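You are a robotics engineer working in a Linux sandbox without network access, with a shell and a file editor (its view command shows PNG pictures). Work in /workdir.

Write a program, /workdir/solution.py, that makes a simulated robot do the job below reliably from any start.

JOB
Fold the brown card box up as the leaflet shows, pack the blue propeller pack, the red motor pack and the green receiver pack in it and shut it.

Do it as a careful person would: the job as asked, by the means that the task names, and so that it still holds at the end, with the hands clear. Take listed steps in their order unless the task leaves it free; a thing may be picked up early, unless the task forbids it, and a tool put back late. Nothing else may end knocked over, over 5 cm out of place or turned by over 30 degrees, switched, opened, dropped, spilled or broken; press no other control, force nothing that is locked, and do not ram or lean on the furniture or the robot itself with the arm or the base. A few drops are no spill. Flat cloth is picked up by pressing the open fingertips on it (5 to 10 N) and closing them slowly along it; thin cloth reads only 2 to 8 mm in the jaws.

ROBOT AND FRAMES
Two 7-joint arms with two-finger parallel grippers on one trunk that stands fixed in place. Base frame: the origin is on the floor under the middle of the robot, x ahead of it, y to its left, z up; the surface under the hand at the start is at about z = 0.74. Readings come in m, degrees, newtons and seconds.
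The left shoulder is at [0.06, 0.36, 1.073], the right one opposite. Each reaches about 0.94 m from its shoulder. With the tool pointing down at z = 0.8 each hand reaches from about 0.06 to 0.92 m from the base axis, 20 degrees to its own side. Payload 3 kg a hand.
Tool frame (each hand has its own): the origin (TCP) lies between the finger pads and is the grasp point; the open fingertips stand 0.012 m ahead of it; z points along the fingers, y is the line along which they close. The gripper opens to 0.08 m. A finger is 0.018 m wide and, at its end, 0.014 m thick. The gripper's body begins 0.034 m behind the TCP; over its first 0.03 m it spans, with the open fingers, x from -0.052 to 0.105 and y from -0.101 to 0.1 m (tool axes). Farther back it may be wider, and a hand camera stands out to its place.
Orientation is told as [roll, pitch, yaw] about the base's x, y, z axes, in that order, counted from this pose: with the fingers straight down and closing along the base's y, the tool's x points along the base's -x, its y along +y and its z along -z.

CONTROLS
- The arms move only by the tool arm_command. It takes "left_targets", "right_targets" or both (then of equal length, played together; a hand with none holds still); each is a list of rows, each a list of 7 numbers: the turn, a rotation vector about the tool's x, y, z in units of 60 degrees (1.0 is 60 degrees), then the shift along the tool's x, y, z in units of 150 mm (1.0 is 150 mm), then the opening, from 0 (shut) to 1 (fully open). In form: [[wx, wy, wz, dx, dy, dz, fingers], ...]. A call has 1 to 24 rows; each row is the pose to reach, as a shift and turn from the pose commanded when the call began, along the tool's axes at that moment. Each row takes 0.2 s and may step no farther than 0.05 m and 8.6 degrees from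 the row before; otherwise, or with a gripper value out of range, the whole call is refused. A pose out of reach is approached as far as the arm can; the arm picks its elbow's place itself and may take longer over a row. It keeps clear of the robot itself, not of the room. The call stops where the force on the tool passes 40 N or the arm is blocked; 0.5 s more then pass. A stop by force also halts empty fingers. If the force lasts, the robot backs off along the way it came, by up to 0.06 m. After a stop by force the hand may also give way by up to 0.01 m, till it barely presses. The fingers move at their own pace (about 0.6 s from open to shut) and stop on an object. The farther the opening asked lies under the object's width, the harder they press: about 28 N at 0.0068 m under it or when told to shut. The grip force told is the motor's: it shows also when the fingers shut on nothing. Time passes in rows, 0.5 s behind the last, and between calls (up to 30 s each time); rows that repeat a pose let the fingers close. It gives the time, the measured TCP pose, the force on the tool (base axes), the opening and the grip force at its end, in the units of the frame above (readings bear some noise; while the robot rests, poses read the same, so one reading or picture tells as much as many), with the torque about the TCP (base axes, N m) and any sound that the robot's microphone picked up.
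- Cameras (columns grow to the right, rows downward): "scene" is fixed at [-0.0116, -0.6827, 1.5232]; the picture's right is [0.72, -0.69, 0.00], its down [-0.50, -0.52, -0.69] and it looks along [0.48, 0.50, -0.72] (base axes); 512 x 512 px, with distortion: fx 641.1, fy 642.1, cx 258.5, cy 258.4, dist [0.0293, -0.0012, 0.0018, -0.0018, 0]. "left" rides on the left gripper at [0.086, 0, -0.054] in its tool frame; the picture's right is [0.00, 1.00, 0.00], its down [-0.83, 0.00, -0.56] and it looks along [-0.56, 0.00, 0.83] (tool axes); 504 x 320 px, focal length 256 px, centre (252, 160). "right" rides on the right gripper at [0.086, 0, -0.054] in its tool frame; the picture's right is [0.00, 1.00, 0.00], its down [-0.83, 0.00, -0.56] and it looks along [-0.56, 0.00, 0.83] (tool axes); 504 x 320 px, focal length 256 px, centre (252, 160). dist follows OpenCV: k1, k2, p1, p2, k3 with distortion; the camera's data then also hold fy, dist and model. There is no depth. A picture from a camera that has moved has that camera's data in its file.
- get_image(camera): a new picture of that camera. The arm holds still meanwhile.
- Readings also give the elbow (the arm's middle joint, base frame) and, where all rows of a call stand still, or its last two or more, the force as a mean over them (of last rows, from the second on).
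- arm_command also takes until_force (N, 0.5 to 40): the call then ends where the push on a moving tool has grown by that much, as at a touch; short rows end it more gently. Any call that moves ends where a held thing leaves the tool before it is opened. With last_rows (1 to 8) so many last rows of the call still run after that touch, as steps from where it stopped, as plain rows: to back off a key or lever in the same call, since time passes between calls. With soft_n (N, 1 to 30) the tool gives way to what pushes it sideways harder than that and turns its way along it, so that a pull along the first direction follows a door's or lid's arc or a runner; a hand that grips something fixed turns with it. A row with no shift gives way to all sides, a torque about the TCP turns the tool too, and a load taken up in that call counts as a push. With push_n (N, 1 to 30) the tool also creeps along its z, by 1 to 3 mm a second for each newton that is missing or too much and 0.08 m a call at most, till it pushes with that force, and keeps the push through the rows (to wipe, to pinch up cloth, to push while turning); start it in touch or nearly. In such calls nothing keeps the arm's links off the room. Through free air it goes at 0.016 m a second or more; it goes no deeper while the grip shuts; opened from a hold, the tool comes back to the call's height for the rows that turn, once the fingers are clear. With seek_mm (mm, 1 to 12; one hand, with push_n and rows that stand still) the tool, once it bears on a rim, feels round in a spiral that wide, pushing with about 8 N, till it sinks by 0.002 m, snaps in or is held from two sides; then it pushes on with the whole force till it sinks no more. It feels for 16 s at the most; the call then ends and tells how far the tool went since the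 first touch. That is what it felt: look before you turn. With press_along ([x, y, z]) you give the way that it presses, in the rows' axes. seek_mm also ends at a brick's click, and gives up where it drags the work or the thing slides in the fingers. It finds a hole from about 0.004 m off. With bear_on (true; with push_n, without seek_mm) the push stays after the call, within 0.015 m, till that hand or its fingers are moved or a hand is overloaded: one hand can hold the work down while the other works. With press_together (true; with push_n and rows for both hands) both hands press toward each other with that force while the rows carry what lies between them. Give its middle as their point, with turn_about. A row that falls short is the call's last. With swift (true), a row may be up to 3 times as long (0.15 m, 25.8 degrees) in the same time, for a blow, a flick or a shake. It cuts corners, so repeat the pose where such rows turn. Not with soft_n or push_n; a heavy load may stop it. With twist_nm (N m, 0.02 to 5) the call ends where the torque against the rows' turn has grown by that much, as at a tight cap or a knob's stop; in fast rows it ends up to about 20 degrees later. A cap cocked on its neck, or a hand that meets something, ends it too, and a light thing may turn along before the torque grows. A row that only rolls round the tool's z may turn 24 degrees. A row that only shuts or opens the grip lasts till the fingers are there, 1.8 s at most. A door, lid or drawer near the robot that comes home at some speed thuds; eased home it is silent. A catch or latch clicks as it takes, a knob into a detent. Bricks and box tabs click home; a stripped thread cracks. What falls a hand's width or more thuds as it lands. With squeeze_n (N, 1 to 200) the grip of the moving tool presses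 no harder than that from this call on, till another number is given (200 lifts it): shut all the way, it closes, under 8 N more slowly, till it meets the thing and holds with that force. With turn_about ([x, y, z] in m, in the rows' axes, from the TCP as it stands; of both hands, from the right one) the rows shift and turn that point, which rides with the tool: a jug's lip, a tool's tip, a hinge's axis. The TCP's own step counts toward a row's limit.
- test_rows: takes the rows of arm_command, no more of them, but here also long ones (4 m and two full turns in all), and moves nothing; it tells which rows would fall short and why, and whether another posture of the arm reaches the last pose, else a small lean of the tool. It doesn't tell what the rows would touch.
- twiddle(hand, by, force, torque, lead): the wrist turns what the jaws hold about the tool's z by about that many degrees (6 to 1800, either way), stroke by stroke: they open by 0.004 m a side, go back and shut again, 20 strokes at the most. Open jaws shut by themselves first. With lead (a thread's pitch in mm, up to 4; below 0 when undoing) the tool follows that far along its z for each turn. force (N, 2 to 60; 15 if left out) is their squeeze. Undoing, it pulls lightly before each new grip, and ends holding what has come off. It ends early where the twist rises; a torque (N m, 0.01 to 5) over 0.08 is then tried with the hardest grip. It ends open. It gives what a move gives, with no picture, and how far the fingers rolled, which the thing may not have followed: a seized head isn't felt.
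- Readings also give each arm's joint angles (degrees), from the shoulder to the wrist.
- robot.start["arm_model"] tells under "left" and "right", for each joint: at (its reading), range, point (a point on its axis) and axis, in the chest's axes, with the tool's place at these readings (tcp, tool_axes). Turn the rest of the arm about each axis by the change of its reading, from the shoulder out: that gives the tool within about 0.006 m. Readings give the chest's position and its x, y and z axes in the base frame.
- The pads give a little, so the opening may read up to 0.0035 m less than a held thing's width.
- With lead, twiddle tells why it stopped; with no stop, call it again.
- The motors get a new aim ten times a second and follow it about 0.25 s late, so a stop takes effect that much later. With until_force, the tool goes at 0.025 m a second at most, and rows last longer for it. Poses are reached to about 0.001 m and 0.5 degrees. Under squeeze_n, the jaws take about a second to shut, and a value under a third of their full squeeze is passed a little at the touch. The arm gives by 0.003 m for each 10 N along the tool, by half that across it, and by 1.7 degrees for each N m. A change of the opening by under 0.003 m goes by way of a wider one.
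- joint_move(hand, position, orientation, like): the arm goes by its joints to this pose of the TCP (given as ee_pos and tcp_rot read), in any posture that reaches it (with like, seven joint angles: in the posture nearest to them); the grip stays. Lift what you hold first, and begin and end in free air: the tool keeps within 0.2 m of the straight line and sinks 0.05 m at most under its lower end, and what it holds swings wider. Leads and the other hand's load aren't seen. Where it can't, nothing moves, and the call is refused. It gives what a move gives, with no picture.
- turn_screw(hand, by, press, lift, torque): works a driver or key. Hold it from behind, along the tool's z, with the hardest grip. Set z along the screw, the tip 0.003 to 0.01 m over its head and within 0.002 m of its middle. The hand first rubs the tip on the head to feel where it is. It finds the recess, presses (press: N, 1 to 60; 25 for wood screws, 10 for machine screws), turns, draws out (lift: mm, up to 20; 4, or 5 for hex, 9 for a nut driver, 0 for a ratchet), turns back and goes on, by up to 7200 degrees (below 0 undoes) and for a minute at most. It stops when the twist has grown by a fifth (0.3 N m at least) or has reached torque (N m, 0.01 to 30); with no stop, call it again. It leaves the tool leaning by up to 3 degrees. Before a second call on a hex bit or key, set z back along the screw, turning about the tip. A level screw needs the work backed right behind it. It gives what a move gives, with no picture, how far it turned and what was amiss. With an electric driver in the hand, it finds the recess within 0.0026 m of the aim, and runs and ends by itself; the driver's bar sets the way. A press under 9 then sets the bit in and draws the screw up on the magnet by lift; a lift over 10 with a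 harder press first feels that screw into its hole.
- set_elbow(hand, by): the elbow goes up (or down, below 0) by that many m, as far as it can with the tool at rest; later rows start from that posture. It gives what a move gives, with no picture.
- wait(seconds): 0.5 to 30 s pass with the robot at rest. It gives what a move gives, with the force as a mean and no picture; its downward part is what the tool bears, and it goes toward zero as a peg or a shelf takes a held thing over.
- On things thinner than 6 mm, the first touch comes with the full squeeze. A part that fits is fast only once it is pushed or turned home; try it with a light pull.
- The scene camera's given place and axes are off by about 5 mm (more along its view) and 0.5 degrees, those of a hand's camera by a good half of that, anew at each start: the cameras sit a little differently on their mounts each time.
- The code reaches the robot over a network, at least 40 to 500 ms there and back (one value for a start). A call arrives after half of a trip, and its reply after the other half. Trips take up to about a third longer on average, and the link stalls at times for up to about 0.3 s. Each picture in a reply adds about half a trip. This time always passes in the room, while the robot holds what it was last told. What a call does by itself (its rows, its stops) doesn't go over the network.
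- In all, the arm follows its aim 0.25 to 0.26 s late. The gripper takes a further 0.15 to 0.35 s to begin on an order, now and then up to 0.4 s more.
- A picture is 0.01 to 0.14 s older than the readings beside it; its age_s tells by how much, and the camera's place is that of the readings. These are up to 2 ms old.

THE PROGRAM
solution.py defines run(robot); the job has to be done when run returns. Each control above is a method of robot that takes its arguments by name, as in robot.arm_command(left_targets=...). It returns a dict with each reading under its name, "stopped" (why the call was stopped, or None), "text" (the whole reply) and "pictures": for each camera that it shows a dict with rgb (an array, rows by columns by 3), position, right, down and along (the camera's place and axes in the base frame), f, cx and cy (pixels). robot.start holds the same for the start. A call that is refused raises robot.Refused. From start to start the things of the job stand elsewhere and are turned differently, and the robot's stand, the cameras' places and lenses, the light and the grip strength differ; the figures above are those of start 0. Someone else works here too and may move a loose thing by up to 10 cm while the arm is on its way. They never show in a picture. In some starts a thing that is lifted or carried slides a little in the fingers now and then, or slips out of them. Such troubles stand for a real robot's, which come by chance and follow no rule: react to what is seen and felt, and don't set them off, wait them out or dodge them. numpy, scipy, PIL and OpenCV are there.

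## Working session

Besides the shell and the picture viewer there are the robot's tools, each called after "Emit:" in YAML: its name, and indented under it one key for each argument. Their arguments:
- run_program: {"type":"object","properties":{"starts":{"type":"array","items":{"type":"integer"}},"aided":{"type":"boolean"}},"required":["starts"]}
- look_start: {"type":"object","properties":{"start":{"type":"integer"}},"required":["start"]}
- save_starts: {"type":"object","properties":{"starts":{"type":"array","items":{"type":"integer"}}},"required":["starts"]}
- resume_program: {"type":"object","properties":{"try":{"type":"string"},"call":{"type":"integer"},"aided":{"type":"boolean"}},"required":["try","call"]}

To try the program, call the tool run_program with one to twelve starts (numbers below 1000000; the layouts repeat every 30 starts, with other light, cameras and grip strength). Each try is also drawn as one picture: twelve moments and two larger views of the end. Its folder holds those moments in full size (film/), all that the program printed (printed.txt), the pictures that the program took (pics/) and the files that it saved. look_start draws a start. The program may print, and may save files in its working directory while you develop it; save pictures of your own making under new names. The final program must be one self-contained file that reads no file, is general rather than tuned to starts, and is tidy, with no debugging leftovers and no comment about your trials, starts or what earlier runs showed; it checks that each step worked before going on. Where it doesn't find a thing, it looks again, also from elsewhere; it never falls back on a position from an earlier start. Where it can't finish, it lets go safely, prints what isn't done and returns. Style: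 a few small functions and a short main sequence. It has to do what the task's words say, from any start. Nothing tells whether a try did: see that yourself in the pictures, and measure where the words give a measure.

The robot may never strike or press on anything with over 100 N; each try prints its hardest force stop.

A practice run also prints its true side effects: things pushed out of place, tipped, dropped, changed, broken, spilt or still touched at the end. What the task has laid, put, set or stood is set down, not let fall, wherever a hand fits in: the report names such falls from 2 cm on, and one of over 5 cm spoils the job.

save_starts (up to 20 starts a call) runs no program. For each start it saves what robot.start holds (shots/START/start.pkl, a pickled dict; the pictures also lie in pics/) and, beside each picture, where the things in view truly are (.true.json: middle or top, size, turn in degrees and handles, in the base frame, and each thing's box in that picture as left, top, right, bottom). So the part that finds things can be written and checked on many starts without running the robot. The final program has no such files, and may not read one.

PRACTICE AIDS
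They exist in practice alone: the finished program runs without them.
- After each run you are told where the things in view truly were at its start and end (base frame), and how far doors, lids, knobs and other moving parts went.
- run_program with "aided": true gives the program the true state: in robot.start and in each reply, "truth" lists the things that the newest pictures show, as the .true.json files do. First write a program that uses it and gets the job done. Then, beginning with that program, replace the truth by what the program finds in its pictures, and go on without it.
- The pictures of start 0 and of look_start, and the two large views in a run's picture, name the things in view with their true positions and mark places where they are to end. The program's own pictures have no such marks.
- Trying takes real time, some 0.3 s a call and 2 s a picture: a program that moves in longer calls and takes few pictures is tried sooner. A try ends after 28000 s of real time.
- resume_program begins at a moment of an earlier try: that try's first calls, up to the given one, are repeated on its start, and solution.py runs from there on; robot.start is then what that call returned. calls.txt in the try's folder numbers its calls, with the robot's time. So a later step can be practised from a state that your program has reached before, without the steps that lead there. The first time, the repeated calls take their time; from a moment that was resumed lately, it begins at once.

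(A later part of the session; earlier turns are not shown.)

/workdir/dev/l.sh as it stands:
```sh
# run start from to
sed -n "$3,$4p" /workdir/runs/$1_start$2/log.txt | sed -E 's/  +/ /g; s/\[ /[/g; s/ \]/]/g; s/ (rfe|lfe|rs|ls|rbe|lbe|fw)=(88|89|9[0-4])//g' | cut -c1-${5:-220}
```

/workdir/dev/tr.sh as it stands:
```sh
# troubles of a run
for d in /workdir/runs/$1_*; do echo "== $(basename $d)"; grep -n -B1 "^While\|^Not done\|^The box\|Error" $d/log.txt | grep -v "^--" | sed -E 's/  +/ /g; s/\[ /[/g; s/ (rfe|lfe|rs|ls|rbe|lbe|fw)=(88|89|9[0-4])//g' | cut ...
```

Emit:
run_program:
  starts: [3,9,15,19,23,27,6,13]
  aided: true

```text
start 3: the program ran to its end; ended at 714 s after 327 calls; force stops 0; side effects: none; picture: runs/100_start3/film.png
truly, at the start (base frame, m): brown card box middle [0.489, -0.171, 0.741], turned 156.0 degrees; blue propeller pack middle [0.393, 0.143, 0.749], turned -132.0 degrees; brown card box inside top [0.489, -0.173, 0.743], turned 156.0 degrees; red motor pack middle [0.453, 0.06, 0.75], turned -4.0 degrees; green receiver pack middle [0.548, 0.127, 0.748], turned 104.0 degrees; box leaflet middle [0.749, -0.163, 0.873], turned -90.0 degrees; label carton middle [0.783, -0.225, 1.249], turned -94.0 degrees; lamp strip carton middle [0.783, -0.317, 1.262], turned -87.0 degrees; brown card box left side middle [0.579, -0.21, 0.741], turned to -0.0 degrees (shut 90.0, open 0.0); connector carton middle [0.783, -0.407, 1.24], turned -92.0 degrees; brown card box left back ear middle [0.534, -0.312, 0.741], turned to 0.0 degrees (shut 90.0, open 0.0); brown card box left front ear middle [0.623, -0.107, 0.741], turned to -0.0 degrees (shut 90.0, open 0.0); brown card box inner wall middle [0.557, -0.016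, 0.741], turned to -0.0 degrees (shut 90.0, open 0.0); brown card box back wall middle [0.445, -0.274, 0.741], turned to -0.0 degrees (shut 90.0, open 0.0); brown card box wall top middle [0.546, -0.042, 0.741], turned to -0.0 degrees (shut 90.0, open 0.0); brown card box front wall middle [0.534, -0.068, 0.741], turned to -0.0 degrees (shut 90.0, open 0.0)
truly, at the end (base frame, m): brown card box middle [0.477, -0.081, 0.741], turned 178.0 degrees; brown card box wall top middle [0.48, 0.003, 0.793], turned to 88.5 degrees (shut 90.0, open 0.0); brown card box lid flap middle [0.479, -0.005, 0.772], turned to 87.4 degrees (shut 90.0, open 0.0); brown card box front wall middle [0.48, 0.006, 0.767], turned to 89.4 degrees (shut 90.0, open 0.0); brown card box inner wall middle [0.479, -0.001, 0.767], turned to 90.7 degrees (shut 90.0, open 0.0); brown card box lid middle [0.476, -0.088, 0.793], turned to 92.2 degrees (shut 90.0, open 0.0); brown card box left lid wing middle [0.544, -0.087, 0.773], turned to 88.4 degrees (shut 90.0, open 0.0); brown card box left side middle [0.548, -0.083, 0.767], turned to 89.2 degrees (shut 90.0, open 0.0); brown card box back wall middle [0.473, -0.168, 0.767], turned to 87.5 degrees (shut 90.0, open 0.0); brown card box right lid wing middle [0.409, -0.082, 0.773], turned to 88.3 degrees (shut 90.0, open 0.0); brown card box right side middle [0.405, -0.078, 0.767], turned to 89.2 degrees (shut 90.0, open 0.0); brown card box right back ear middle [0.43, -0.162, 0.767], turned to 89.5 degrees (shut 90.0, open 0.0); box leaflet middle [0.749, -0.163, 0.873], turned -90.0 degrees; label carton middle [0.783, -0.225, 1.249], turned -94.0 degrees; lamp strip carton middle [0.783, -0.317, 1.262], turned -87.0 degrees; connector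 carton middle [0.783, -0.407, 1.24], turned -92.0 degrees
truly, parts that move: brown card box left side turns from 90 (shut) to 0 (open) degrees: -0 at the start, -0 to 126.2 on the way, 89.2 at the end; brown card box left back ear turns from 90 (shut) to 0 (open) degrees: 0 at the start, 0 to 165.8 on the way, 89.5 at the end; brown card box left front ear turns from 90 (shut) to 0 (open) degrees: -0 at the start, -0 to 167.3 on the way, 89.6 at the end; brown card box inner wall turns from 90 (shut) to 0 (open) degrees: -0 at the start, -0 to 131.5 on the way, 90.7 at the end; brown card box back wall turns from 90 (shut) to 0 (open) degrees: -0 at the start, -0.4 to 90.5 on the way, 87.5 at the end; brown card box wall top turns from 90 (shut) to 0 (open) degrees: -0 at the start, -0.2 to 90 on the way, 88.5 at the end; brown card box front wall turns from 90 (shut) to 0 (open) degrees: -0 at the start, -0.5 to 96.3 on the way, 89.4 at the end; brown card box right back ear turns from 90 (shut) to 0 (open) degrees: 0 at the start, -0.2 to 167.2 on the way, 89.5 at the end

start 9: the program ran to its end; ended at 419 s after 169 calls; force stops 0; side effects: none; picture: runs/100_start9/film.png
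truly, at the start (base frame, m): brown card box middle [0.502, -0.188, 0.741], turned -177.0 degrees; blue propeller pack middle [0.666, 0.072, 0.749], turned 75.0 degrees; brown card box inside top [0.502, -0.19, 0.743], turned -177.0 degrees; red motor pack middle [0.398, 0.059, 0.75], turned 99.0 degrees; green receiver pack middle [0.561, 0.085, 0.748], turned -19.0 degrees; box leaflet middle [0.749, -0.27, 0.873], turned -90.0 degrees; brown card box left back ear middle [0.605, -0.294, 0.741], turned to 0.0 degrees (shut 90.0, open 0.0); brown card box back wall middle [0.508, -0.3, 0.741], turned to -0.0 degrees (shut 90.0, open 0.0); brown card box left side middle [0.599, -0.183, 0.741], turned to -0.0 degrees (shut 90.0, open 0.0); brown card box left lid wing middle [0.601, -0.405, 0.741], turned to 0.0 degrees (shut 90.0, open 0.0); brown card box inner wall middle [0.492, -0.019, 0.741], turned to 0.0 degrees (shut 90.0, open 0.0); brown card box lid middle [0.515, -0.407, 0.741], turned to 0.0 degrees (shut 90.0, open 0.0); label carton middle [0.783, -0.325, 1.249], turned -94.0 degrees; brown card box wall top middle [0.494, -0.047, 0.741], turned to -0.0 degrees (shut 90.0, open 0.0); brown card box left front ear middle [0.592, -0.07, 0.741], turned to -0.0 degrees (shut 90.0, open 0.0); brown card box front wall middle [0.495, -0.076, 0.741], turned to -0.0 degrees (shut 90.0, open 0.0)
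truly, at the end (base frame, m): brown card box middle [0.476, -0.152, 0.742], turned 178.0 degrees; blue propeller pack middle [0.666, 0.072, 0.749], turned 75.0 degrees; brown card box inside top [0.476, -0.154, 0.743], turned 178.0 degrees; red motor pack middle [0.702, 0.011, 0.75], turned 90.0 degrees; green receiver pack middle [0.561, 0.085, 0.748], turned -19.0 degrees; brown card box inner wall middle [0.481, -0.053, 0.799], turned to 67.0 degrees (shut 90.0, open 0.0); brown card box wall top middle [0.481, -0.032, 0.784], turned to 33.7 degrees (shut 90.0, open 0.0); brown card box left front ear middle [0.536, -0.07, 0.777], turned to 86.7 degrees (shut 90.0, open 0.0); brown card box right front ear middle [0.423, -0.064, 0.778], turned to 85.9 degrees (shut 90.0, open 0.0); brown card box front wall middle [0.481, -0.049, 0.761], turned to 49.1 degrees (shut 90.0, open 0.0); brown card box lid middle [0.467, -0.371, 0.741], turned to 0.2 degrees (shut 90.0, open 0.0); brown card box left side middle [0.559, -0.156, 0.765], turned to 64.9 degrees (shut 90.0, open 0.0); brown card box left lid wing middle [0.554, -0.378, 0.742], turned to 0.3 degrees (shut 90.0, open 0.0); brown card box right side middle [0.393, -0.149, 0.764], turned to 62.6 degrees (shut 90.0, open 0.0); brown card box lid flap middle [0.463, -0.473, 0.742], turned to 0.5 degrees (shut 90.0, open 0.0); brown card box left back ear middle [0.53, -0.245, 0.776], turned to 75.2 degrees (shut 90.0, open 0.0)
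truly, parts that move: brown card box left back ear turns from 90 (shut) to 0 (open) degrees: 0 at the start, 0 to 168 on the way, 75.2 at the end; brown card box back wall turns from 90 (shut) to 0 (open) degrees: -0 at the start, -0.6 to 0.4 on the way, 0.1 at the end; brown card box left side turns from 90 (shut) to 0 (open) degrees: -0 at the start, -0 to 126.6 on the way, 64.9 at the end; brown card box left lid wing turns from 90 (shut) to 0 (open) degrees: 0 at the start, 0 to 0.3 on the way, 0.3 at the end; brown card box inner wall turns from 90 (shut) to 0 (open) degrees: 0 at the start, 0 to 127.2 on the way, 67 at the end; brown card box lid turns from 90 (shut) to 0 (open) degrees: 0 at the start, -0.4 to 0.5 on the way, 0.2 at the end; brown card box wall top turns from 90 (shut) to 0 (open) degrees: -0 at the start, -0.1 to 75.3 on the way, 33.7 at the end; brown card box left front ear turns from 90 (shut) to 0 (open) degrees: -0 at the start, -0 to 168.7 on the way, 86.7 at the end

start 15: the program ran to its end; ended at 460 s after 204 calls; force stops 3, the hardest at 51 N; side effects: none; picture: runs/100_start15/film.png
truly, at the start (base frame, m): brown card box middle [0.385, -0.247, 0.741], turned 173.0 degrees; blue propeller pack middle [0.318, 0.078, 0.749], turned 40.0 degrees; brown card box inside top [0.385, -0.249, 0.743], turned 173.0 degrees; red motor pack middle [0.305, -0.019, 0.75], turned 68.0 degrees; green receiver pack middle [0.414, 0.064, 0.748], turned -136.0 degrees; brown card box left side middle [0.481, -0.258, 0.741], turned to -0.0 degrees (shut 90.0, open 0.0); brown card box front wall middle [0.398, -0.136, 0.741], turned to -0.0 degrees (shut 90.0, open 0.0); brown card box back wall middle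 [0.372, -0.359, 0.741], turned to -0.0 degrees (shut 90.0, open 0.0); brown card box left front ear middle [0.494, -0.147, 0.741], turned to -0.0 degrees (shut 90.0, open 0.0); box leaflet middle [0.649, -0.27, 0.873], turned -90.0 degrees; brown card box right side middle [0.288, -0.236, 0.741], turned to -0.0 degrees (shut 90.0, open 0.0); brown card box left back ear middle [0.469, -0.369, 0.741], turned to 0.0 degrees (shut 90.0, open 0.0); brown card box wall top middle [0.401, -0.107, 0.741], turned to -0.0 degrees (shut 90.0, open 0.0); brown card box right front ear middle [0.301, -0.125, 0.741], turned to -0.0 degrees (shut 90.0, open 0.0); brown card box inner wall middle [0.404, -0.079, 0.741], turned to 0.0 degrees (shut 90.0, open 0.0); brown card box right back ear middle [0.276, -0.347, 0.741], turned to 0.0 degrees (shut 90.0, open 0.0)
truly, at the end (base frame, m): brown card box middle [0.367, -0.105, 0.741], turned 172.0 degrees; blue propeller pack middle [0.562, 0.063, 0.749], turned -90.0 degrees; brown card box inside top [0.367, -0.107, 0.743], turned 172.0 degrees; red motor pack middle [0.493, 0.091, 0.75], turned 90.0 degrees; brown card box inner wall middle [0.385, 0.011, 0.812], turned to 7.5 degrees (shut 90.0, open 0.0); brown card box wall top middle [0.385, 0.014, 0.784], turned to 38.6 degrees (shut 90.0, open 0.0); brown card box left front ear middle [0.435, -0.032, 0.777], turned to 92.2 degrees (shut 90.0, open 0.0); brown card box right front ear middle [0.323, -0.016, 0.777], turned to 91.5 degrees (shut 90.0, open 0.0); brown card box front wall middle [0.382, -0.003, 0.761], turned to 49.0 degrees (shut 90.0, open 0.0); brown card box left back ear middle [0.411, -0.199, 0.777], turned to 83.2 degrees (shut 90.0, open 0.0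); brown card box left lid wing middle [0.421, -0.338, 0.742], turned to 0.3 degrees (shut 90.0, open 0.0); brown card box lid middle [0.336, -0.322, 0.741], turned to -0.0 degrees (shut 90.0, open 0.0); brown card box back wall middle [0.351, -0.216, 0.741], turned to -0.0 degrees (shut 90.0, open 0.0); brown card box right back ear middle [0.298, -0.18, 0.777], turned to 89.0 degrees (shut 90.0, open 0.0); brown card box left side middle [0.449, -0.117, 0.765], turned to 64.7 degrees (shut 90.0, open 0.0); brown card box right side middle [0.285, -0.093, 0.764], turned to 63.4 degrees (shut 90.0, open 0.0)
truly, parts that move: brown card box left side turns from 90 (shut) to 0 (open) degrees: -0 at the start, -0 to 127.3 on the way, 64.7 at the end; brown card box front wall turns from 90 (shut) to 0 (open) degrees: -0 at the start, -0.6 to 96.2 on the way, 49 at the end; brown card box back wall turns from 90 (shut) to 0 (open) degrees: -0 at the start, -1.3 to 0.3 on the way, -0 at the end; brown card box left front ear turns from 90 (shut) to 0 (open) degrees: -0 at the start, -0 to 165.2 on the way, 92.2 at the end; brown card box right side turns from 90 (shut) to 0 (open) degrees: -0 at the start, -0 to 124.8 on the way, 63.4 at the end; brown card box left back ear turns from 90 (shut) to 0 (open) degrees: 0 at the start, 0 to 166.4 on the way, 83.2 at the end; brown card box wall top turns from 90 (shut) to 0 (open) degrees: -0 at the start, -0.1 to 71 on the way, 38.6 at the end; brown card box right front ear turns from 90 (shut) to 0 (open) degrees: -0 at the start, -0 to 166.1 on the way, 91.5 at the end

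start 19: the program ran to its end; ended at 753 s after 315 calls; force stops 0; side effects: none; picture: runs/100_start19/film.png
truly, at the start (base frame, m): brown card box middle [0.511, -0.103, 0.741], turned -166.0 degrees; blue propeller pack middle [0.508, 0.198, 0.749], turned -68.0 degrees; brown card box inside top [0.511, -0.104, 0.743], turned -166.0 degrees; red motor pack middle [0.62, 0.12, 0.75], turned 47.0 degrees; green receiver pack middle [0.65, 0.224, 0.748], turned 140.0 degrees; brown card box back wall middle [0.538, -0.212, 0.741], turned to -0.0 degrees (shut 90.0, open 0.0); brown card box lid middle [0.564, -0.315, 0.741], turned to 0.0 degrees (shut 90.0, open 0.0); brown card box left back ear middle [0.632, -0.188, 0.741], turned to 0.0 degrees (shut 90.0, open 0.0); brown card box left lid wing middle [0.649, -0.298, 0.741], turned to 0.0 degrees (shut 90.0, open 0.0); brown card box right back ear middle [0.444, -0.235, 0.741], turned to 0.0 degrees (shut 90.0, open 0.0); brown card box right lid wing middle [0.481, -0.34, 0.741], turned to 0.0 degrees (shut 90.0, open 0.0); brown card box left side middle [0.605, -0.079, 0.741], turned to -0.0 degrees (shut 90.0, open 0.0); box leaflet middle [0.799, -0.12, 0.873], turned -90.0 degrees; brown card box right side middle [0.417, -0.126, 0.741], turned to -0.0 degrees (shut 90.0, open 0.0); brown card box lid flap middle [0.589, -0.415, 0.741], turned to 0.0 degrees (shut 90.0, open 0.0); label carton middle [0.833, -0.175, 1.249], turned -94.0 degrees
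truly, at the end (base frame, m): brown card box middle [0.531, -0.056, 0.741], turned 178.0 degrees; brown card box wall top middle [0.534, 0.028, 0.792], turned to 94.3 degrees (shut 90.0, open 0.0); brown card box lid flap middle [0.534, 0.019, 0.774], turned to 87.9 degrees (shut 90.0, open 0.0); brown card box front wall middle [0.534, 0.031, 0.767], turned to 89.5 degrees (shut 90.0, open 0.0); brown card box inner wall middle [0.534, 0.024, 0.767], turned to 84.9 degrees (shut 90.0, open 0.0); brown card box lid middle [0.53, -0.063, 0.794], turned to 91.7 degrees (shut 90.0, open 0.0); brown card box left lid wing middle [0.598, -0.062, 0.774], turned to 87.9 degrees (shut 90.0, open 0.0); brown card box back wall middle [0.527, -0.143, 0.767], turned to 87.4 degrees (shut 90.0, open 0.0); brown card box right lid wing middle [0.463, -0.057, 0.774], turned to 88.0 degrees (shut 90.0, open 0.0); brown card box left side middle [0.602, -0.059, 0.767], turned to 89.7 degrees (shut 90.0, open 0.0); brown card box right side middle [0.459, -0.053, 0.767], turned to 89.9 degrees (shut 90.0, open 0.0); box leaflet middle [0.799, -0.12, 0.873], turned -90.0 degrees; label carton middle [0.833, -0.175, 1.249], turned -94.0 degrees; connector carton middle [0.833, -0.357, 1.24], turned -92.0 degrees; lamp strip carton middle [0.833, -0.267, 1.262], turned -87.0 degrees; damper carton middle [0.833, -0.442, 1.251], turned -89.0 degrees
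truly, parts that move: brown card box back wall turns from 90 (shut) to 0 (open) degrees: -0 at the start, -0.4 to 90.5 on the way, 87.4 at the end; brown card box lid turns from 90 (shut) to 0 (open) degrees: 0 at the start, -1.6 to 91.7 on the way, 91.7 at the end; brown card box left back ear turns from 90 (shut) to 0 (open) degrees: 0 at the start, 0 to 165.5 on the way, 89.4 at the end; brown card box left lid wing turns from 90 (shut) to 0 (open) degrees: 0 at the start, 0 to 169.3 on the way, 87.9 at the end; brown card box right back ear turns from 90 (shut) to 0 (open) degrees: 0 at the start, 0 to 163.1 on the way, 89.5 at the end; brown card box right lid wing turns from 90 (shut) to 0 (open) degrees: 0 at the start, 0 to 168.7 on the way, 88 at the end; brown card box left side turns from 90 (shut) to 0 (open) degrees: -0 at the start, -0 to 122.6 on the way, 89.7 at the end; brown card box right side turns from 90 (shut) to 0 (open) degrees: -0 at the start, -0 to 120.9 on the way, 89.9 at the end

start 23: the program ran to its end; ended at 371 s after 152 calls; force stops 0; side effects: none; picture: runs/100_start23/film.png
truly, at the start (base frame, m): brown card box middle [0.401, -0.066, 0.741], turned -174.0 degrees; blue propeller pack middle [0.322, 0.223, 0.749], turned -163.0 degrees; brown card box inside top [0.402, -0.068, 0.743], turned -174.0 degrees; red motor pack middle [0.407, 0.179, 0.75], turned -102.0 degrees; green receiver pack middle [0.475, 0.204, 0.748], turned 76.0 degrees; light switch middle [0.736, 0.26, 1.15], turned to 9.0 degrees (shut -9.0, open 9.0); brown card box left side middle [0.498, -0.055, 0.741], turned to -0.0 degrees (shut 90.0, open 0.0); brown card box right side middle [0.305, -0.077, 0.741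], turned to -0.0 degrees (shut 90.0, open 0.0); brown card box front wall middle [0.389, 0.045, 0.741], turned to -0.0 degrees (shut 90.0, open 0.0); box leaflet middle [0.649, -0.12, 0.873], turned -90.0 degrees; brown card box back wall middle [0.414, -0.178, 0.741], turned to -0.0 degrees (shut 90.0, open 0.0); brown card box wall top middle [0.386, 0.074, 0.741], turned to -0.0 degrees (shut 90.0, open 0.0); brown card box left front ear middle [0.485, 0.056, 0.741], turned to -0.0 degrees (shut 90.0, open 0.0); brown card box left back ear middle [0.51, -0.167, 0.741], turned to 0.0 degrees (shut 90.0, open 0.0); brown card box right front ear middle [0.292, 0.035, 0.741], turned to -0.0 degrees (shut 90.0, open 0.0); brown card box right back ear middle [0.317, -0.188, 0.741], turned to 0.0 degrees (shut 90.0, open 0.0)
truly, at the end (base frame, m): brown card box middle [0.374, -0.036, 0.741], turned 180.0 degrees; blue propeller pack middle [0.322, 0.223, 0.749], turned -163.0 degrees; brown card box inside top [0.374, -0.038, 0.743], turned 180.0 degrees; red motor pack middle [0.407, 0.179, 0.75], turned -102.0 degrees; green receiver pack middle [0.475, 0.204, 0.748], turned 76.0 degrees; brown card box inner wall middle [0.375, 0.06, 0.8], turned to 66.3 degrees (shut 90.0, open 0.0); brown card box wall top middle [0.375, 0.082, 0.785], turned to 34.4 degrees (shut 90.0, open 0.0); brown card box left front ear middle [0.431, 0.049, 0.777], turned to 86.4 degrees (shut 90.0, open 0.0); brown card box right front ear middle [0.319, 0.049, 0.777], turned to 85.9 degrees (shut 90.0, open 0.0); brown card box front wall middle [0.375, 0.066, 0.762], turned to 51.6 degrees (shut 90.0, open 0.0); brown card box left side middle [0.457, -0.036, 0.765], turned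 to 64.4 degrees (shut 90.0, open 0.0); brown card box lid middle [0.374, -0.256, 0.742], turned to -0.0 degrees (shut 90.0, open 0.0); brown card box left lid wing middle [0.461, -0.259, 0.742], turned to 0.5 degrees (shut 90.0, open 0.0); brown card box right side middle [0.292, -0.036, 0.765], turned to 64.8 degrees (shut 90.0, open 0.0); brown card box lid flap middle [0.374, -0.358, 0.742], turned to 0.7 degrees (shut 90.0, open 0.0); brown card box left back ear middle [0.431, -0.119, 0.777], turned to 90.5 degrees (shut 90.0, open 0.0)
truly, parts that move: light switch turns from -9 (shut) to 9 (open) degrees: 9 at the start, 9 to 9 on the way, 9 at the end; brown card box left side turns from 90 (shut) to 0 (open) degrees: -0 at the start, -0 to 125.1 on the way, 64.4 at the end; brown card box right side turns from 90 (shut) to 0 (open) degrees: -0 at the start, -0.1 to 126.2 on the way, 64.8 at the end; brown card box front wall turns from 90 (shut) to 0 (open) degrees: -0 at the start, -1 to 90.5 on the way, 51.6 at the end; brown card box back wall turns from 90 (shut) to 0 (open) degrees: -0 at the start, -0.6 to 1 on the way, 0.1 at the end; brown card box wall top turns from 90 (shut) to 0 (open) degrees: -0 at the start, -0.2 to 70.1 on the way, 34.4 at the end; brown card box left front ear turns from 90 (shut) to 0 (open) degrees: -0 at the start, -0 to 168.2 on the way, 86.4 at the end; brown card box left back ear turns from 90 (shut) to 0 (open) degrees: 0 at the start, 0 to 165.8 on the way, 90.5 at the end

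start 27: the program ran to its end; ended at 747 s after 362 calls; force stops 1, the hardest at 40 N; side effects: none; picture: runs/100_start27/film.png
truly, at the start (base frame, m): brown card box middle [0.471, -0.251, 0.741], turned -178.0 degrees; blue propeller pack middle [0.338, 0.022, 0.749], turned -85.0 degrees; brown card box inside top [0.471, -0.252, 0.743], turned -178.0 degrees; red motor pack middle [0.464, -0.004, 0.75], turned 157.0 degrees; green receiver pack middle [0.601, -0.003, 0.748], turned -120.0 degrees; bearing carton middle [0.733, -0.062, 1.243], turned -87.0 degrees; label carton middle [0.733, -0.325, 1.249], turned -94.0 degrees; brown card box back wall middle [0.475, -0.363, 0.741], turned to -0.0 degrees (shut 90.0, open 0.0); brown card box right back ear middle [0.378, -0.365, 0.741], turned to 0.0 degrees (shut 90.0, open 0.0); lens carton middle [0.733, -0.241, 1.247], turned -89.0 degrees; lamp strip carton middle [0.733, -0.417, 1.262], turned -87.0 degrees; box leaflet middle [0.699, -0.27, 0.873], turned -90.0 degrees; brown card box left back ear middle [0.572, -0.359, 0.741], turned to 0.0 degrees (shut 90.0, open 0.0); brown card box right side middle [0.374, -0.254, 0.741], turned to -0.0 degrees (shut 90.0, open 0.0); brown card box lid middle [0.478, -0.47, 0.741], turned to 0.0 degrees (shut 90.0, open 0.0); brown card box left side middle [0.568, -0.248, 0.741], turned to -0.0 degrees (shut 90.0, open 0.0)
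truly, at the end (base frame, m): brown card box middle [0.429, -0.059, 0.741], turned 176.0 degrees; blue propeller pack middle [0.572, 0.069, 0.749], turned -91.0 degrees; brown card box inside top [0.429, -0.061, 0.743], turned 176.0 degrees; red motor pack middle [0.656, 0.042, 0.75], turned 90.0 degrees; green receiver pack middle [0.405, -0.036, 0.751], turned -94.0 degrees; brown card box lid flap middle [0.408, -0.344, 0.856], turned to 46.4 degrees (shut 90.0, open 0.0); brown card box left lid wing middle [0.482, -0.264, 0.82], turned to 89.1 degrees (shut 90.0, open 0.0); brown card box lid middle [0.414, -0.264, 0.801], turned to -1.7 degrees (shut 90.0, open 0.0); brown card box wall top middle [0.436, 0.024, 0.792], turned to 93.6 degrees (shut 90.0, open 0.0); brown card box right lid wing middle [0.347, -0.254, 0.82], turned to 89.3 degrees (shut 90.0, open 0.0); brown card box front wall middle [0.436, 0.027, 0.767], turned to 89.5 degrees (shut 90.0, open 0.0); brown card box inner wall middle [0.435, 0.02, 0.767], turned to 85.6 degrees (shut 90.0, open 0.0); brown card box left front ear middle [0.478, 0.021, 0.767], turned to 89.6 degrees (shut 90.0, open 0.0); brown card box right front ear middle [0.394, 0.027, 0.767], turned to 89.6 degrees (shut 90.0, open 0.0); brown card box left side middle [0.501, -0.065, 0.767], turned to 89.7 degrees (shut 90.0, open 0.0); brown card box left back ear middle [0.466, -0.146, 0.767], turned to 88.6 degrees (shut 90.0, open 0.0)
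truly, parts that move: brown card box back wall turns from 90 (shut) to 0 (open) degrees: -0 at the start, -0.8 to 29.7 on the way, 27.5 at the end; brown card box right back ear turns from 90 (shut) to 0 (open) degrees: 0 at the start, 0 to 167.5 on the way, 89.5 at the end; brown card box left back ear turns from 90 (shut) to 0 (open) degrees: 0 at the start, 0 to 166.1 on the way, 88.6 at the end; brown card box right side turns from 90 (shut) to 0 (open) degrees: -0 at the start, -0 to 121.5 on the way, 90.5 at the end; brown card box lid turns from 90 (shut) to 0 (open) degrees: 0 at the start, -1.7 to 9.9 on the way, -1.7 at the end; brown card box left side turns from 90 (shut) to 0 (open) degrees: -0 at the start, -0 to 126.2 on the way, 89.7 at the end; brown card box right front ear turns from 90 (shut) to 0 (open) degrees: -0 at the start, -0 to 166.5 on the way, 89.6 at the end; brown card box inner wall turns from 90 (shut) to 0 (open) degrees: 0 at the start, 0 to 105 on the way, 85.6 at the end

start 6: the program ran to its end; ended at 730 s after 343 calls; force stops 0; side effects: none; picture: runs/100_start6/film.png
truly, at the start (base frame, m): brown card box middle [0.482, -0.015, 0.741], turned 162.0 degrees; blue propeller pack middle [0.401, 0.175, 0.749], turned -174.0 degrees; brown card box inside top [0.481, -0.017, 0.743], turned 162.0 degrees; red motor pack middle [0.513, 0.232, 0.75], turned 68.0 degrees; green receiver pack middle [0.673, 0.172, 0.748], turned -143.0 degrees; lens carton middle [0.783, -0.091, 1.247], turned -89.0 degrees; box leaflet middle [0.749, -0.12, 0.873], turned -90.0 degrees; brown card box left back ear middle [0.54, -0.151, 0.741], turned to 0.0 degrees (shut 90.0, open 0.0); brown card box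 back wall middle [0.447, -0.122, 0.741], turned to -0.0 degrees (shut 90.0, open 0.0); brown card box left side middle [0.574, -0.045, 0.741], turned to -0.0 degrees (shut 90.0, open 0.0); brown card box left lid wing middle [0.496, -0.254, 0.741], turned to 0.0 degrees (shut 90.0, open 0.0); brown card box lid middle [0.415, -0.224, 0.741], turned to 0.0 degrees (shut 90.0, open 0.0); brown card box right back ear middle [0.355, -0.092, 0.741], turned to 0.0 degrees (shut 90.0, open 0.0); brown card box right side middle [0.39, 0.015, 0.741], turned to -0.0 degrees (shut 90.0, open 0.0); brown card box left front ear middle [0.609, 0.062, 0.741], turned to -0.0 degrees (shut 90.0, open 0.0); brown card box front wall middle [0.517, 0.092, 0.741], turned to -0.0 degrees (shut 90.0, open 0.0)
truly, at the end (base frame, m): brown card box middle [0.487, -0.004, 0.741], turned 174.0 degrees; blue propeller pack middle [0.623, 0.221, 0.749], turned 90.0 degrees; brown card box inside top [0.487, -0.006, 0.743], turned 174.0 degrees; red motor pack middle [0.513, 0.232, 0.75], turned 68.0 degrees; green receiver pack middle [0.46, 0.016, 0.751], turned -94.0 degrees; brown card box lid flap middle [0.456, -0.283, 0.863], turned to 48.8 degrees (shut 90.0, open 0.0); brown card box left lid wing middle [0.532, -0.208, 0.823], turned to 89.2 degrees (shut 90.0, open 0.0); brown card box lid middle [0.464, -0.207, 0.804], turned to 0.4 degrees (shut 90.0, open 0.0); brown card box right lid wing middle [0.398, -0.193, 0.823], turned to 89.6 degrees (shut 90.0, open 0.0); brown card box wall top middle [0.496, 0.079, 0.793], turned to 80.8 degrees (shut 90.0, open 0.0); brown card box inner wall middle [0.496, 0.075, 0.768], turned to 98.3 degrees (shut 90.0, open 0.0); brown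 card box front wall middle [0.497, 0.082, 0.767], turned to 89.5 degrees (shut 90.0, open 0.0); brown card box right front ear middle [0.454, 0.083, 0.767], turned to 89.6 degrees (shut 90.0, open 0.0); brown card box left front ear middle [0.539, 0.074, 0.768], turned to 89.6 degrees (shut 90.0, open 0.0); brown card box left back ear middle [0.521, -0.093, 0.768], turned to 87.6 degrees (shut 90.0, open 0.0); brown card box right side middle [0.416, 0.004, 0.767], turned to 89.3 degrees (shut 90.0, open 0.0)
truly, parts that move: brown card box left back ear turns from 90 (shut) to 0 (open) degrees: 0 at the start, 0 to 166.4 on the way, 87.6 at the end; brown card box back wall turns from 90 (shut) to 0 (open) degrees: -0 at the start, -0.5 to 31.4 on the way, 27.8 at the end; brown card box left side turns from 90 (shut) to 0 (open) degrees: -0 at the start, -0 to 127.9 on the way, 88.7 at the end; brown card box left lid wing turns from 90 (shut) to 0 (open) degrees: 0 at the start, 0 to 172 on the way, 89.2 at the end; brown card box lid turns from 90 (shut) to 0 (open) degrees: 0 at the start, -0.4 to 12 on the way, 0.4 at the end; brown card box right back ear turns from 90 (shut) to 0 (open) degrees: 0 at the start, 0 to 167.1 on the way, 89.4 at the end; brown card box right side turns from 90 (shut) to 0 (open) degrees: -0 at the start, -0.6 to 120.3 on the way, 89.3 at the end; brown card box left front ear turns from 90 (shut) to 0 (open) degrees: -0 at the start, -0 to 167 on the way, 89.6 at the end

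start 13: the program ran to its end; ended at 454 s after 238 calls; force stops 4, the hardest at 41 N; side effects: none; picture: runs/100_start13/film.png
truly, at the start (base frame, m): brown card box middle [0.396, -0.158, 0.741], turned 173.0 degrees; blue propeller pack middle [0.332, 0.1, 0.749], turned -175.0 degrees; brown card box inside top [0.396, -0.16, 0.743], turned 173.0 degrees; red motor pack middle [0.425, 0.094, 0.75], turned 38.0 degrees; green receiver pack middle [0.537, 0.042, 0.748], turned 158.0 degrees; brown card box back wall middle [0.381, -0.269, 0.741], turned to -0.0 degrees (shut 90.0, open 0.0); brown card box left back ear middle [0.478, -0.281, 0.741], turned to 0.0 degrees (shut 90.0, open 0.0); brown card box left side middle [0.492, -0.171, 0.741], turned to -0.0 degrees (shut 90.0, open 0.0); brown card box right back ear middle [0.285, -0.256, 0.741], turned to 0.0 degrees (shut 90.0, open 0.0); box leaflet middle [0.649, -0.22, 0.873], turned -90.0 degrees; brown card box lid middle [0.368, -0.375, 0.741], turned to 0.0 degrees (shut 90.0, open 0.0); brown card box left lid wing middle [0.453, -0.39, 0.741], turned to 0.0 degrees (shut 90.0, open 0.0); brown card box right side middle [0.3, -0.145, 0.741], turned to -0.0 degrees (shut 90.0, open 0.0); brown card box right lid wing middle [0.281, -0.367, 0.741], turned to 0.0 degrees (shut 90.0, open 0.0); brown card box left front ear middle [0.507, -0.059, 0.741], turned to -0.0 degrees (shut 90.0, open 0.0); brown card box inner wall middle [0.418, 0.01, 0.741], turned to 0.0 degrees (shut 90.0, open 0.0)
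truly, at the end (base frame, m): brown card box middle [0.362, -0.091, 0.742], turned 180.0 degrees; blue propeller pack middle [0.554, 0.114, 0.749], turned 90.0 degrees; brown card box inside top [0.362, -0.093, 0.743], turned 180.0 degrees; green receiver pack middle [0.537, 0.042, 0.748], turned 158.0 degrees; brown card box left front ear middle [0.419, -0.008, 0.777], turned to 89.5 degrees (shut 90.0, open 0.0); brown card box right front ear middle [0.304, 0.002, 0.777], turned to 70.4 degrees (shut 90.0, open 0.0); brown card box lid middle [0.361, -0.31, 0.742], turned to 0.0 degrees (shut 90.0, open 0.0); brown card box front wall middle [0.362, 0.021, 0.742], turned to 0.4 degrees (shut 90.0, open 0.0); brown card box left side middle [0.445, -0.091, 0.765], turned to 64.1 degrees (shut 90.0, open 0.0); brown card box left lid wing middle [0.448, -0.314, 0.742], turned to 0.3 degrees (shut 90.0, open 0.0); brown card box wall top middle [0.362, 0.05, 0.742], turned to -0.2 degrees (shut 90.0, open 0.0); brown card box left back ear middle [0.419, -0.174, 0.777], turned to 90.7 degrees (shut 90.0, open 0.0); brown card box inner wall middle [0.362, 0.079, 0.742], turned to 0.3 degrees (shut 90.0, open 0.0); brown card box back wall middle [0.362, -0.203, 0.742], turned to -0.0 degrees (shut 90.0, open 0.0); brown card box right back ear middle [0.304, -0.174, 0.777], turned to 90.4 degrees (shut 90.0, open 0.0); brown card box right side middle [0.279, -0.091, 0.764], turned to 63.3 degrees (shut 90.0, open 0.0)
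truly, parts that move: brown card box back wall turns from 90 (shut) to 0 (open) degrees: -0 at the start, -1.7 to 0.2 on the way, -0 at the end; brown card box left back ear turns from 90 (shut) to 0 (open) degrees: 0 at the start, 0 to 167.7 on the way, 90.7 at the end; brown card box left side turns from 90 (shut) to 0 (open) degrees: -0 at the start, -0 to 126.8 on the way, 64.1 at the end; brown card box right back ear turns from 90 (shut) to 0 (open) degrees: 0 at the start, 0 to 168.3 on the way, 90.4 at the end; brown card box lid turns from 90 (shut) to 0 (open) degrees: 0 at the start, -0.2 to 0.8 on the way, 0 at the end; brown card box left lid wing turns from 90 (shut) to 0 (open) degrees: 0 at the start, 0 to 0.3 on the way, 0.3 at the end; brown card box right side turns from 90 (shut) to 0 (open) degrees: -0 at the start, -0 to 125.3 on the way, 63.3 at the end; brown card box right lid wing turns from 90 (shut) to 0 (open) degrees: 0 at the start, 0 to 0.4 on the way, 0.3 at the end
```

```bash
cd /workdir; sed -i 's/\^The box/^The /' dev/tr.sh; bash dev/tr.sh 100; cat runs/100_start6/printed.txt | tail -8
```

```text
== 100_start13
159-[176] lift_edge:247 lF[7 4 34] R[115.6 -21.2 0.7] g0.0/26 F[1 1 1] b[-4 -1 0]0 fs=63 ns=76 FW=1 nfe=74 ['the right forearm leant on something, up to 21 N']
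160:While trying to fold the far side to 19 degrees: the card's edge was not felt
163-[179] travel:182 L[-34.8 24.9 54.4] g79.5/0 F[1 0 -1] R[107.8 -20.6 87.1] g0.0/27 F[1 1 1] b[-4 -1 0]0 fs=63 ns=64 FW=1 nfe=72 ['left hand out of reach, approached as far as the arm can: row 3 (row 3: the arm would meet the ot
164:While standing back: a move was stopped: out of reach
165-[180] travel:182 L[-33.2 26.2 81.9] g79.5/0 F[-1 0 0] R[111. -19.7 90.9] g80.0/0 F[1 -1 0] b[-4 -1 0]0 fs=63 ns=64 FW=1 nfe=72 ['left hand out of reach, approached as far as the arm can: row 2 (row 2: the arm would meet the ot
166:While standing back: a move was stopped: out of reach
197-[213] lift_edge:247 lF[6 3 29] R[113.7 -19.5 1. ] g0.1/30 F[0 0 0] b[-9 -7 3]-4 t1 bw=-2 fs=64 ns=82 FW=2 nfe=51 
198:While trying to fold the far side to 19 degrees: the card's edge was not felt
219-[238] run:1050 L[24.4 85.2 170.2] g79.6/0 F[0 0 0] R[25.7 -204.9 171.1] g79.8/0 F[0 0 0] b[0 0 1]0 fs=64 nfe=70 
220:The job is not finished: could not fold the far side to 19 degrees
== 100_start15
177-[196] lock_front:344 L[2.5 62.4 54. ] g55.2/0 F[-1 3 7] rF[0 0 6] b[-1 -5 0]-3 fs=85 FW=90 ffe=136 ns=92 fbe=83 wt=71 nfe=93 iw=20 nbe=93 ['stopped in row 9 (left hand): the force on the tool passed its limit at 51 N (the read
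178:While trying to fold the front wall to 90 degrees: a move was stopped: stopped in row 9 (left hand): the force on the tool passed its limit at 51 N (the readings are from after the stop); the commanded pose is now the measured
185-[204] run:1050 L[4.3 110.4 169.6] g79.9/0 F[0 1 0] R[44.6 -176.5 168.9] g80.0/0 F[0 0 1] b[1 -1 0]0 fs=65 FW=49 fbe=83 wt=39 iw=8 
186:The job is not finished: could not fold the front wall to 90 degrees
== 100_start19
289-SEE[315] box True 0.91 [527.9 -56.6 -2.5] err [-2.7 -0.8 -0.2] wt88/94 iw102/85 bw88/87 l86/92 f87/88 R[37 21]![0.8 -9.6] B[1 -56]![-0.8 -16.3] G[-24 20]![1.1 -9.1]
290:The box is folded, packed and shut.
== 100_start23
130-[144] lock_front:350 L[-0.4 84.4 10.3] g27.8/0 F[0 -2 4] rF[1 1 15] b[1 0 0]0 fs=88 ns=89 FW=89 wt=69 fbe=95 nbe=94 iw=101 
131:While trying to fold the front wall to 90 degrees: the front wall's tabs did not click home
138-[152] run:1050 L[13. 60.1 170. ] g79.9/0 F[0 0 1] R[11.1 -231.1 172. ] g80.1/0 F[0 0 -1] b[-1 0 -1]0 fs=64 ns=65 FW=52 wt=34 ffe=86 nfe=86 iw=66 
139:The job is not finished: could not fold the front wall to 90 degrees
== 100_start27
297-[325] pick:825 L[-31.9 20.3 23.7] g75.7/0 F[1 0 0] b[0 0 -1]0 bw=28 ns=91 fs=90 iw=86 FW=90 wt=94 f=46 ["stopped in row 3 (left hand): the force on the tool changed by as much as was asked; the commanded pose now lies on the r
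298:While trying to pack the green receiver pack: the fingers met something on their way round the green receiver pack
309-[337] pick:825 L[-30.7 21. 23.4] g75.8/0 F[-1 0 1] b[0 1 0]-1 bw=28 ns=90 fs=90 iw=86 FW=90 wt=94 f=46 ["stopped in row 4 (left hand): the force on the tool changed by as much as was asked; the commanded pose now lies on the r
310:While trying to pack the green receiver pack: the fingers met something on their way round the green receiver pack
333-[362] run:1050 L[3.8 93.6 213.7] g79.9/0 F[0 0 0] R[21.9 -196.7 216.3] g80.2/0 F[0 0 0] b[0 1 0]-0 l=-2 fs=90 iw=86 FW=90 wt=94 nw=89 f=46 
334:The job is not finished: could not pack the green receiver pack
== 100_start3
300-SEE[327] box True 0.9 [478.5 -80.1 -2. ] err [1.9 0.4 0.2] bw87/88 l90/92 f87/87 G[-28 15]![1.5 -14.1] R[32 10]![0.2 -19.7] B[0 -61]![-1. -21.4]
301:The box is folded, packed and shut.
== 100_start6
274-[300] pick:825 L[-27.2 19.5 9. ] g75.8/0 F[0 0 0] b[0 3 -1]-0 bw=29 fs=89 ns=89 FW=90 f=49 wt=81 iw=98 ["stopped in row 6 (left hand): the force on the tool changed by as much as was asked; the commanded pose now lies on the r
275:While trying to pack the green receiver pack: the fingers met something on their way round the green receiver pack
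284-[310] pick:825 L[-24.4 19.7 9.3] g75.9/0 F[0 0 0] b[1 4 0]-1 bw=29 fs=89 ns=89 FW=90 f=49 wt=81 iw=98 ["stopped in row 5 (left hand): the force on the tool changed by as much as was asked; the commanded pose now lies on the ro
285:While trying to pack the green receiver pack: the fingers met something on their way round the green receiver pack
308-[335] pick:825 L[-27.7 20.4 23. ] g76.2/0 F[0 -1 1] b[1 2 -1]-0 bw=28 fs=89 ns=89 FW=90 f=49 wt=81 iw=98 ["stopped in row 4 (left hand): the force on the tool changed by as much as was asked; the commanded pose now lies on the
309:While trying to pack the green receiver pack: the fingers met something on their way round the green receiver pack
316-[343] run:1050 L[-7.4 96.6 213.3] g80.1/0 F[0 0 0] R[19.7 -190.1 215.9] g79.9/0 F[0 0 0] b[2 2 -1]-0 ns=89 FW=90 f=49 nw=90 wt=81 iw=98 
317:The job is not finished: could not pack the green receiver pack
== 100_start9
146-[161] lock_front:350 L[2.6 92.2 9.8] g27.9/1 F[2 -2 5] rF[-1 -3 15] b[0 10 -1]-1 fbe=80 fs=88 iw=94 wt=73 FW=89 nbe=79 ns=88 
147:While trying to fold the front wall to 90 degrees: the front wall's tabs did not click home
154-[169] run:1050 L[6.8 62.3 169.9] g80.3/0 F[0 0 0] R[20.4 -230. 170.3] g79.7/0 F[0 0 0] b[-1 0 1]1 fbe=75 fs=65 iw=67 wt=34 ffe=87 FW=49 ns=63 nfe=86 
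155:The job is not finished: could not fold the front wall to 90 degrees
```

```bash
cd /workdir; grep -h "^SEE" runs/100_start13/log.txt | cut -c1-200; bash dev/l.sh 100 13 120 150 230
```

```text
SEE[3] find True 1.0 [ 396.4 -156.1   -7.5] err [ 0.4  1.9 -0. ] G[114 215] R[ -5 253] B[-97 246]
SEE[9] find True 0.99 [ 396.5 -157.6   -7.4] err [0.6 0.4 0. ] G[114 215] R[ -5 253] B[-97 247]
SEE[11] red True [ 396.5 -157.6   -7.4] err [0.5 0.4 0. ] G[113 215] R[ -5 252] B[-97 247]
SEE[20] red True [ 396.5 -157.6   -7.4] err [0.5 0.4 0. ] G[114 215] R[177 244] B[-97 247]
SEE[23] box True 0.97 [ 396.2 -157.8   -7.4] err [0.3 0.2 0. ] G[114 215] R[177 244] B[-97 247]
SEE[25] blue True [ 396.2 -157.8   -7.4] err [0.2 0.2 0.1] G[114 215] R[177 244] B[-97 247]
SEE[34] blue True [ 396.2 -157.8   -7.4] err [0.2 0.2 0.1] G[115 215] R[178 244] B[122 289]
SEE[37] box True 0.89 [ 396.4 -157.9   -7.4] err [0.4 0.1 0. ] G[115 216] R[177 245] B[121 289]
SEE[43] box True 0.93 [ 377.7 -160.8   -2.4] err [0.5 0.5 0. ] G[152 208] R[217 232] B[165 281]
SEE[49] box True 0.94 [379.3 -92.8  -2.2] err [ 0.  -0.   0.2] G[153 140] R[219 163] B[167 212]
SEE[55] box True 0.91 [369.5 -94.   -0.2] err [ 0.1 -0.   0. ] G[168 136] R[234 156] B[184 207]
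SEE[75] box True 0.86 [366.8 -95.4  -0.7] err [ 0.5 -0.1  0.1] fs19/19 G[169 139] R[235 160] B[185 211]
SEE[98] box True 0.89 [370.  -94.5  -0.9] err [ 0.4 -0.   0.1] ns20 G[166 138] R[231 160] B[181 210]
SEE[107] box True 0.86 [369.1 -94.5  -0.8] err [-0.  -0.2 -0. ] fs63/64 G[167 138] R[233 159] B[182 210]
SEE[117] box True 0.9 [369.9 -94.7  -0.9] err [ 0.3 -0.3  0.2] ns64 G[166 138] R[232 160] B[181 210]
SEE[126] box True 0.91 [369.4 -94.3  -0.9] err [-0.2  0.1  0.1] nfe90/90 G[166 138] R[232 160] B[181 210]
SEE[135] box True 0.76 [368.6 -95.1  -1. ] err [-0.8 -0.5  0.1] fs51/63 ffe90/90 G[167 139] R[233 161] B[182 211]
SEE[145] box True 0.89 [369.3 -95.   -1. ] err [-0.2 -0.4 -0. ] nbe91/91 G[166 139] R[232 161] B[181 211]
SEE[154] box True 0.78 [369.1 -94.9  -1.2] err [ 0.  -0.5  0.1] fs1/64 fbe0/91 G[166 139] R[232 161] B[181 211]
SEE[183] box True 0.72 [364.4 -95.8  -1. ] err [-0.5 -0.2  0.2] fs0/63 fbe0/91 nfe90/72 G[170 140] R[237 162] B[186 212]
SEE[189] box True 0.73 [365.4 -96.4  -0.5] err [0.1 0.  0.1] fs0/64 fbe0/91 nfe90/72 G[171 139] R[237 160] B[187 211]
SEE[218] box True 0.73 [ 356.8 -102.7   -4.5] err [ 0.3 -0.4 -0.1] fs0/64 fbe0/91 nfe90/70 G[168 158] R[233 183] B[180 230]
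SEE[224] box True 0.72 [ 357.4 -102.4   -3.6] err [0.2 0.  0.1] fs0/64 fbe0/91 nfe90/70 G[170 155] R[236 179] B[183 227]
SEE[230] box True 0.72 [ 361.9 -105.4    0.1] err [-0.  -0.1  0. ] fs0/64 fbe0/91 nfe90/70 G[175 147] R[242 167] B[192 218]
SEE[235] box True 0.75 [362.1 -91.   -0.1] err [ 0.2 -0.4 -0.1] fs0/64 fbe0/91 nfe90/70 G[175 133] R[242 153] B[192 204]
SEE[135] box True 0.76 [368.6 -95.1 -1.] err [-0.8 -0.5 0.1] fs51/63 ffe90/90 G[167 139] R[233 161] B[182 211]
[136] travel:182 L[-118.4 -131.9 88.9] g0.0/30 F[1 1 0] R[-0.2 -249.7 90.5] g79.5/0 F[0 1 0] b[0 0 0]-0 fs=63 ns=63 
[137] pin:194 R[0.8 -249.6 6.] g79.5/0 F[-6 3 36] b[0 0 0]-0 fs=63 ns=63 
[138] pin:197 R[0.9 -249.6 6.1] g79.5/0 F[-4 2 22] b[0 0 0]-0 fs=63 ns=63 
[139] pin:197 R[0.9 -249.6 6.1] g79.5/0 F[-5 2 29] b[0 0 0]-0 fs=63 ns=63 
[140] fold_ear:307 L[-74.4 -94.5 35.2] g60.2/0 F[0 -1 1] rF[-4 2 29] b[0 0 0]-0 fs=63 nbe=93 ns=74 
[141] fold_ear:308 L[-66.7 -46. 34.4] g12.9/1 F[-1 0 0] rF[-4 2 29] b[0 0 0]-0 fs=63 nbe=168 ns=89 
[142] fold_ear:309 L[-74.9 -98.3 85.5] g56.6/0 F[-1 0 0] rF[-4 2 29] b[0 0 0]-0 fs=63 ns=62 
[143] travel:182 L[18.3 98.8 170.5] g79.5/0 F[-1 0 0] R[23.1 -189.5 168.7] g79.5/0 F[0 -1 0] b[0 0 0]-0 fs=63 
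SEE[145] box True 0.89 [369.3 -95. -1.] err [-0.2 -0.4 -0.] nbe91/91 G[166 139] R[232 161] B[181 211]
[146] travel:182 L[1.3 176.1 88.9] g79.5/0 F[0 0 0] R[118.9 -131.2 89.5] g0.1/30 F[0 0 0] b[0 0 0]0 fs=63 
[147] pin:194 L[-1.4 176.1 6.1] g79.5/0 F[0 -1 25] b[0 0 0]0 fs=63 
[148] pin:197 L[-1.3 176. 6.] g79.5/1 F[-4 1 29] b[0 0 0]0 fs=63 
[149] fold_ear:307 lF[-4 1 29] R[74.6 -94.7 34.7] g60.2/0 F[0 0 0] b[0 0 0]0 fs=68 
[150] fold_ear:308 lF[-3 1 29] R[66.7 -47. 35.1] g12.6/0 F[1 0 0] b[0 0 0]0 fbe=168 fs=90 ns=62 
[151] fold_ear:309 lF[-3 2 29] R[72.4 -96.9 83.5] g56.7/0 F[0 1 0] b[0 0 0]0 fs=64 
[152] travel:182 L[15.6 98.8 170.4] g79.5/0 F[-1 0 0] R[23. -189.4 171.6] g79.8/0 F[1 0 1] b[0 1 0]0 fs=64 
SEE[154] box True 0.78 [369.1 -94.9 -1.2] err [0. -0.5 0.1] fs1/64 fbe0/91 G[166 139] R[232 161] B[181 211]
[155] travel:182 L[-34.4 24.3 90.6] g79.5/0 F[0 0 -1] R[140.3 -22.4 88.] g0.0/26 F[-1 0 0] b[0 1 0]0 fs=64 ns=62 
[156] pin:194 L[-34.1 24.3 18.6] g79.5/0 F[-1 -1 0] b[0 1 0]0 fs=63 ns=68 nfe=75 ['stopped in row 5 (left hand): the force on the tool passed its limit at 40 N (the readings are from after the stop); the commanded pose is now the 
[157] pin:194 L[-33.5 25.8 12.1] g79.5/0 F[7 4 35] R[140. -22. 88.2] g0.0/27 F[0 0 0] b[0 1 0]0 fs=63 ns=75 nfe=74 
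[158] pin:197 L[-32.3 25.8 12.4] g79.5/0 F[6 4 31] b[0 1 0]0 fs=63 ns=76 nfe=74 
[159] lift_edge:241 lF[7 4 31] R[137.5 -18.9 1.7] g0.0/27 F[0 0 0] b[0 0 0]0 fs=63 ns=77 nfe=74 
[160] lift_edge:247 lF[6 3 31] R[137.3 -18.9 0.5] g0.0/26 F[0 0 0] b[0 0 0]0 fs=63 ns=77 nfe=74 
[161] lift_edge:247 lF[7 3 31] R[136.4 -20.1 1.3] g0.0/26 F[0 0 0] b[-1 0 0]0 fs=63 ns=77 nfe=74 
[162] lift_edge:247 lF[7 3 30] R[134.5 -19.3 0.7] g0.0/27 F[0 0 0] b[-1 0 0]0 fs=63 ns=78 nfe=74 
[163] lift_edge:247 lF[7 3 31] R[133.3 -19.4 0.8] g0.0/26 F[0 0 0] b[-1 0 0]0 fs=63 ns=78 nfe=74 
[164] lift_edge:247 lF[7 3 31] R[131.5 -19.5 0.7] g0.0/26 F[0 0 1] b[-1 0 0]0 fs=63 ns=78 nfe=74 
[165] lift_edge:247 lF[7 2 30] R[130. -19.5 0.8] g0.0/27 F[0 0 0] b[-1 0 0]0 fs=63 ns=78 nfe=74 
[166] lift_edge:247 lF[7 2 30] R[129. -18.7 1.] g0.0/27 F[0 0 0] b[-1 0 0]0 fs=63 ns=78 nfe=74 
[167] lift_edge:247 lF[7 2 30] R[127.6 -18.8 0.9] g0.0/27 F[0 0 0] b[-2 0 0]0 fs=63 ns=79 nfe=73 
```

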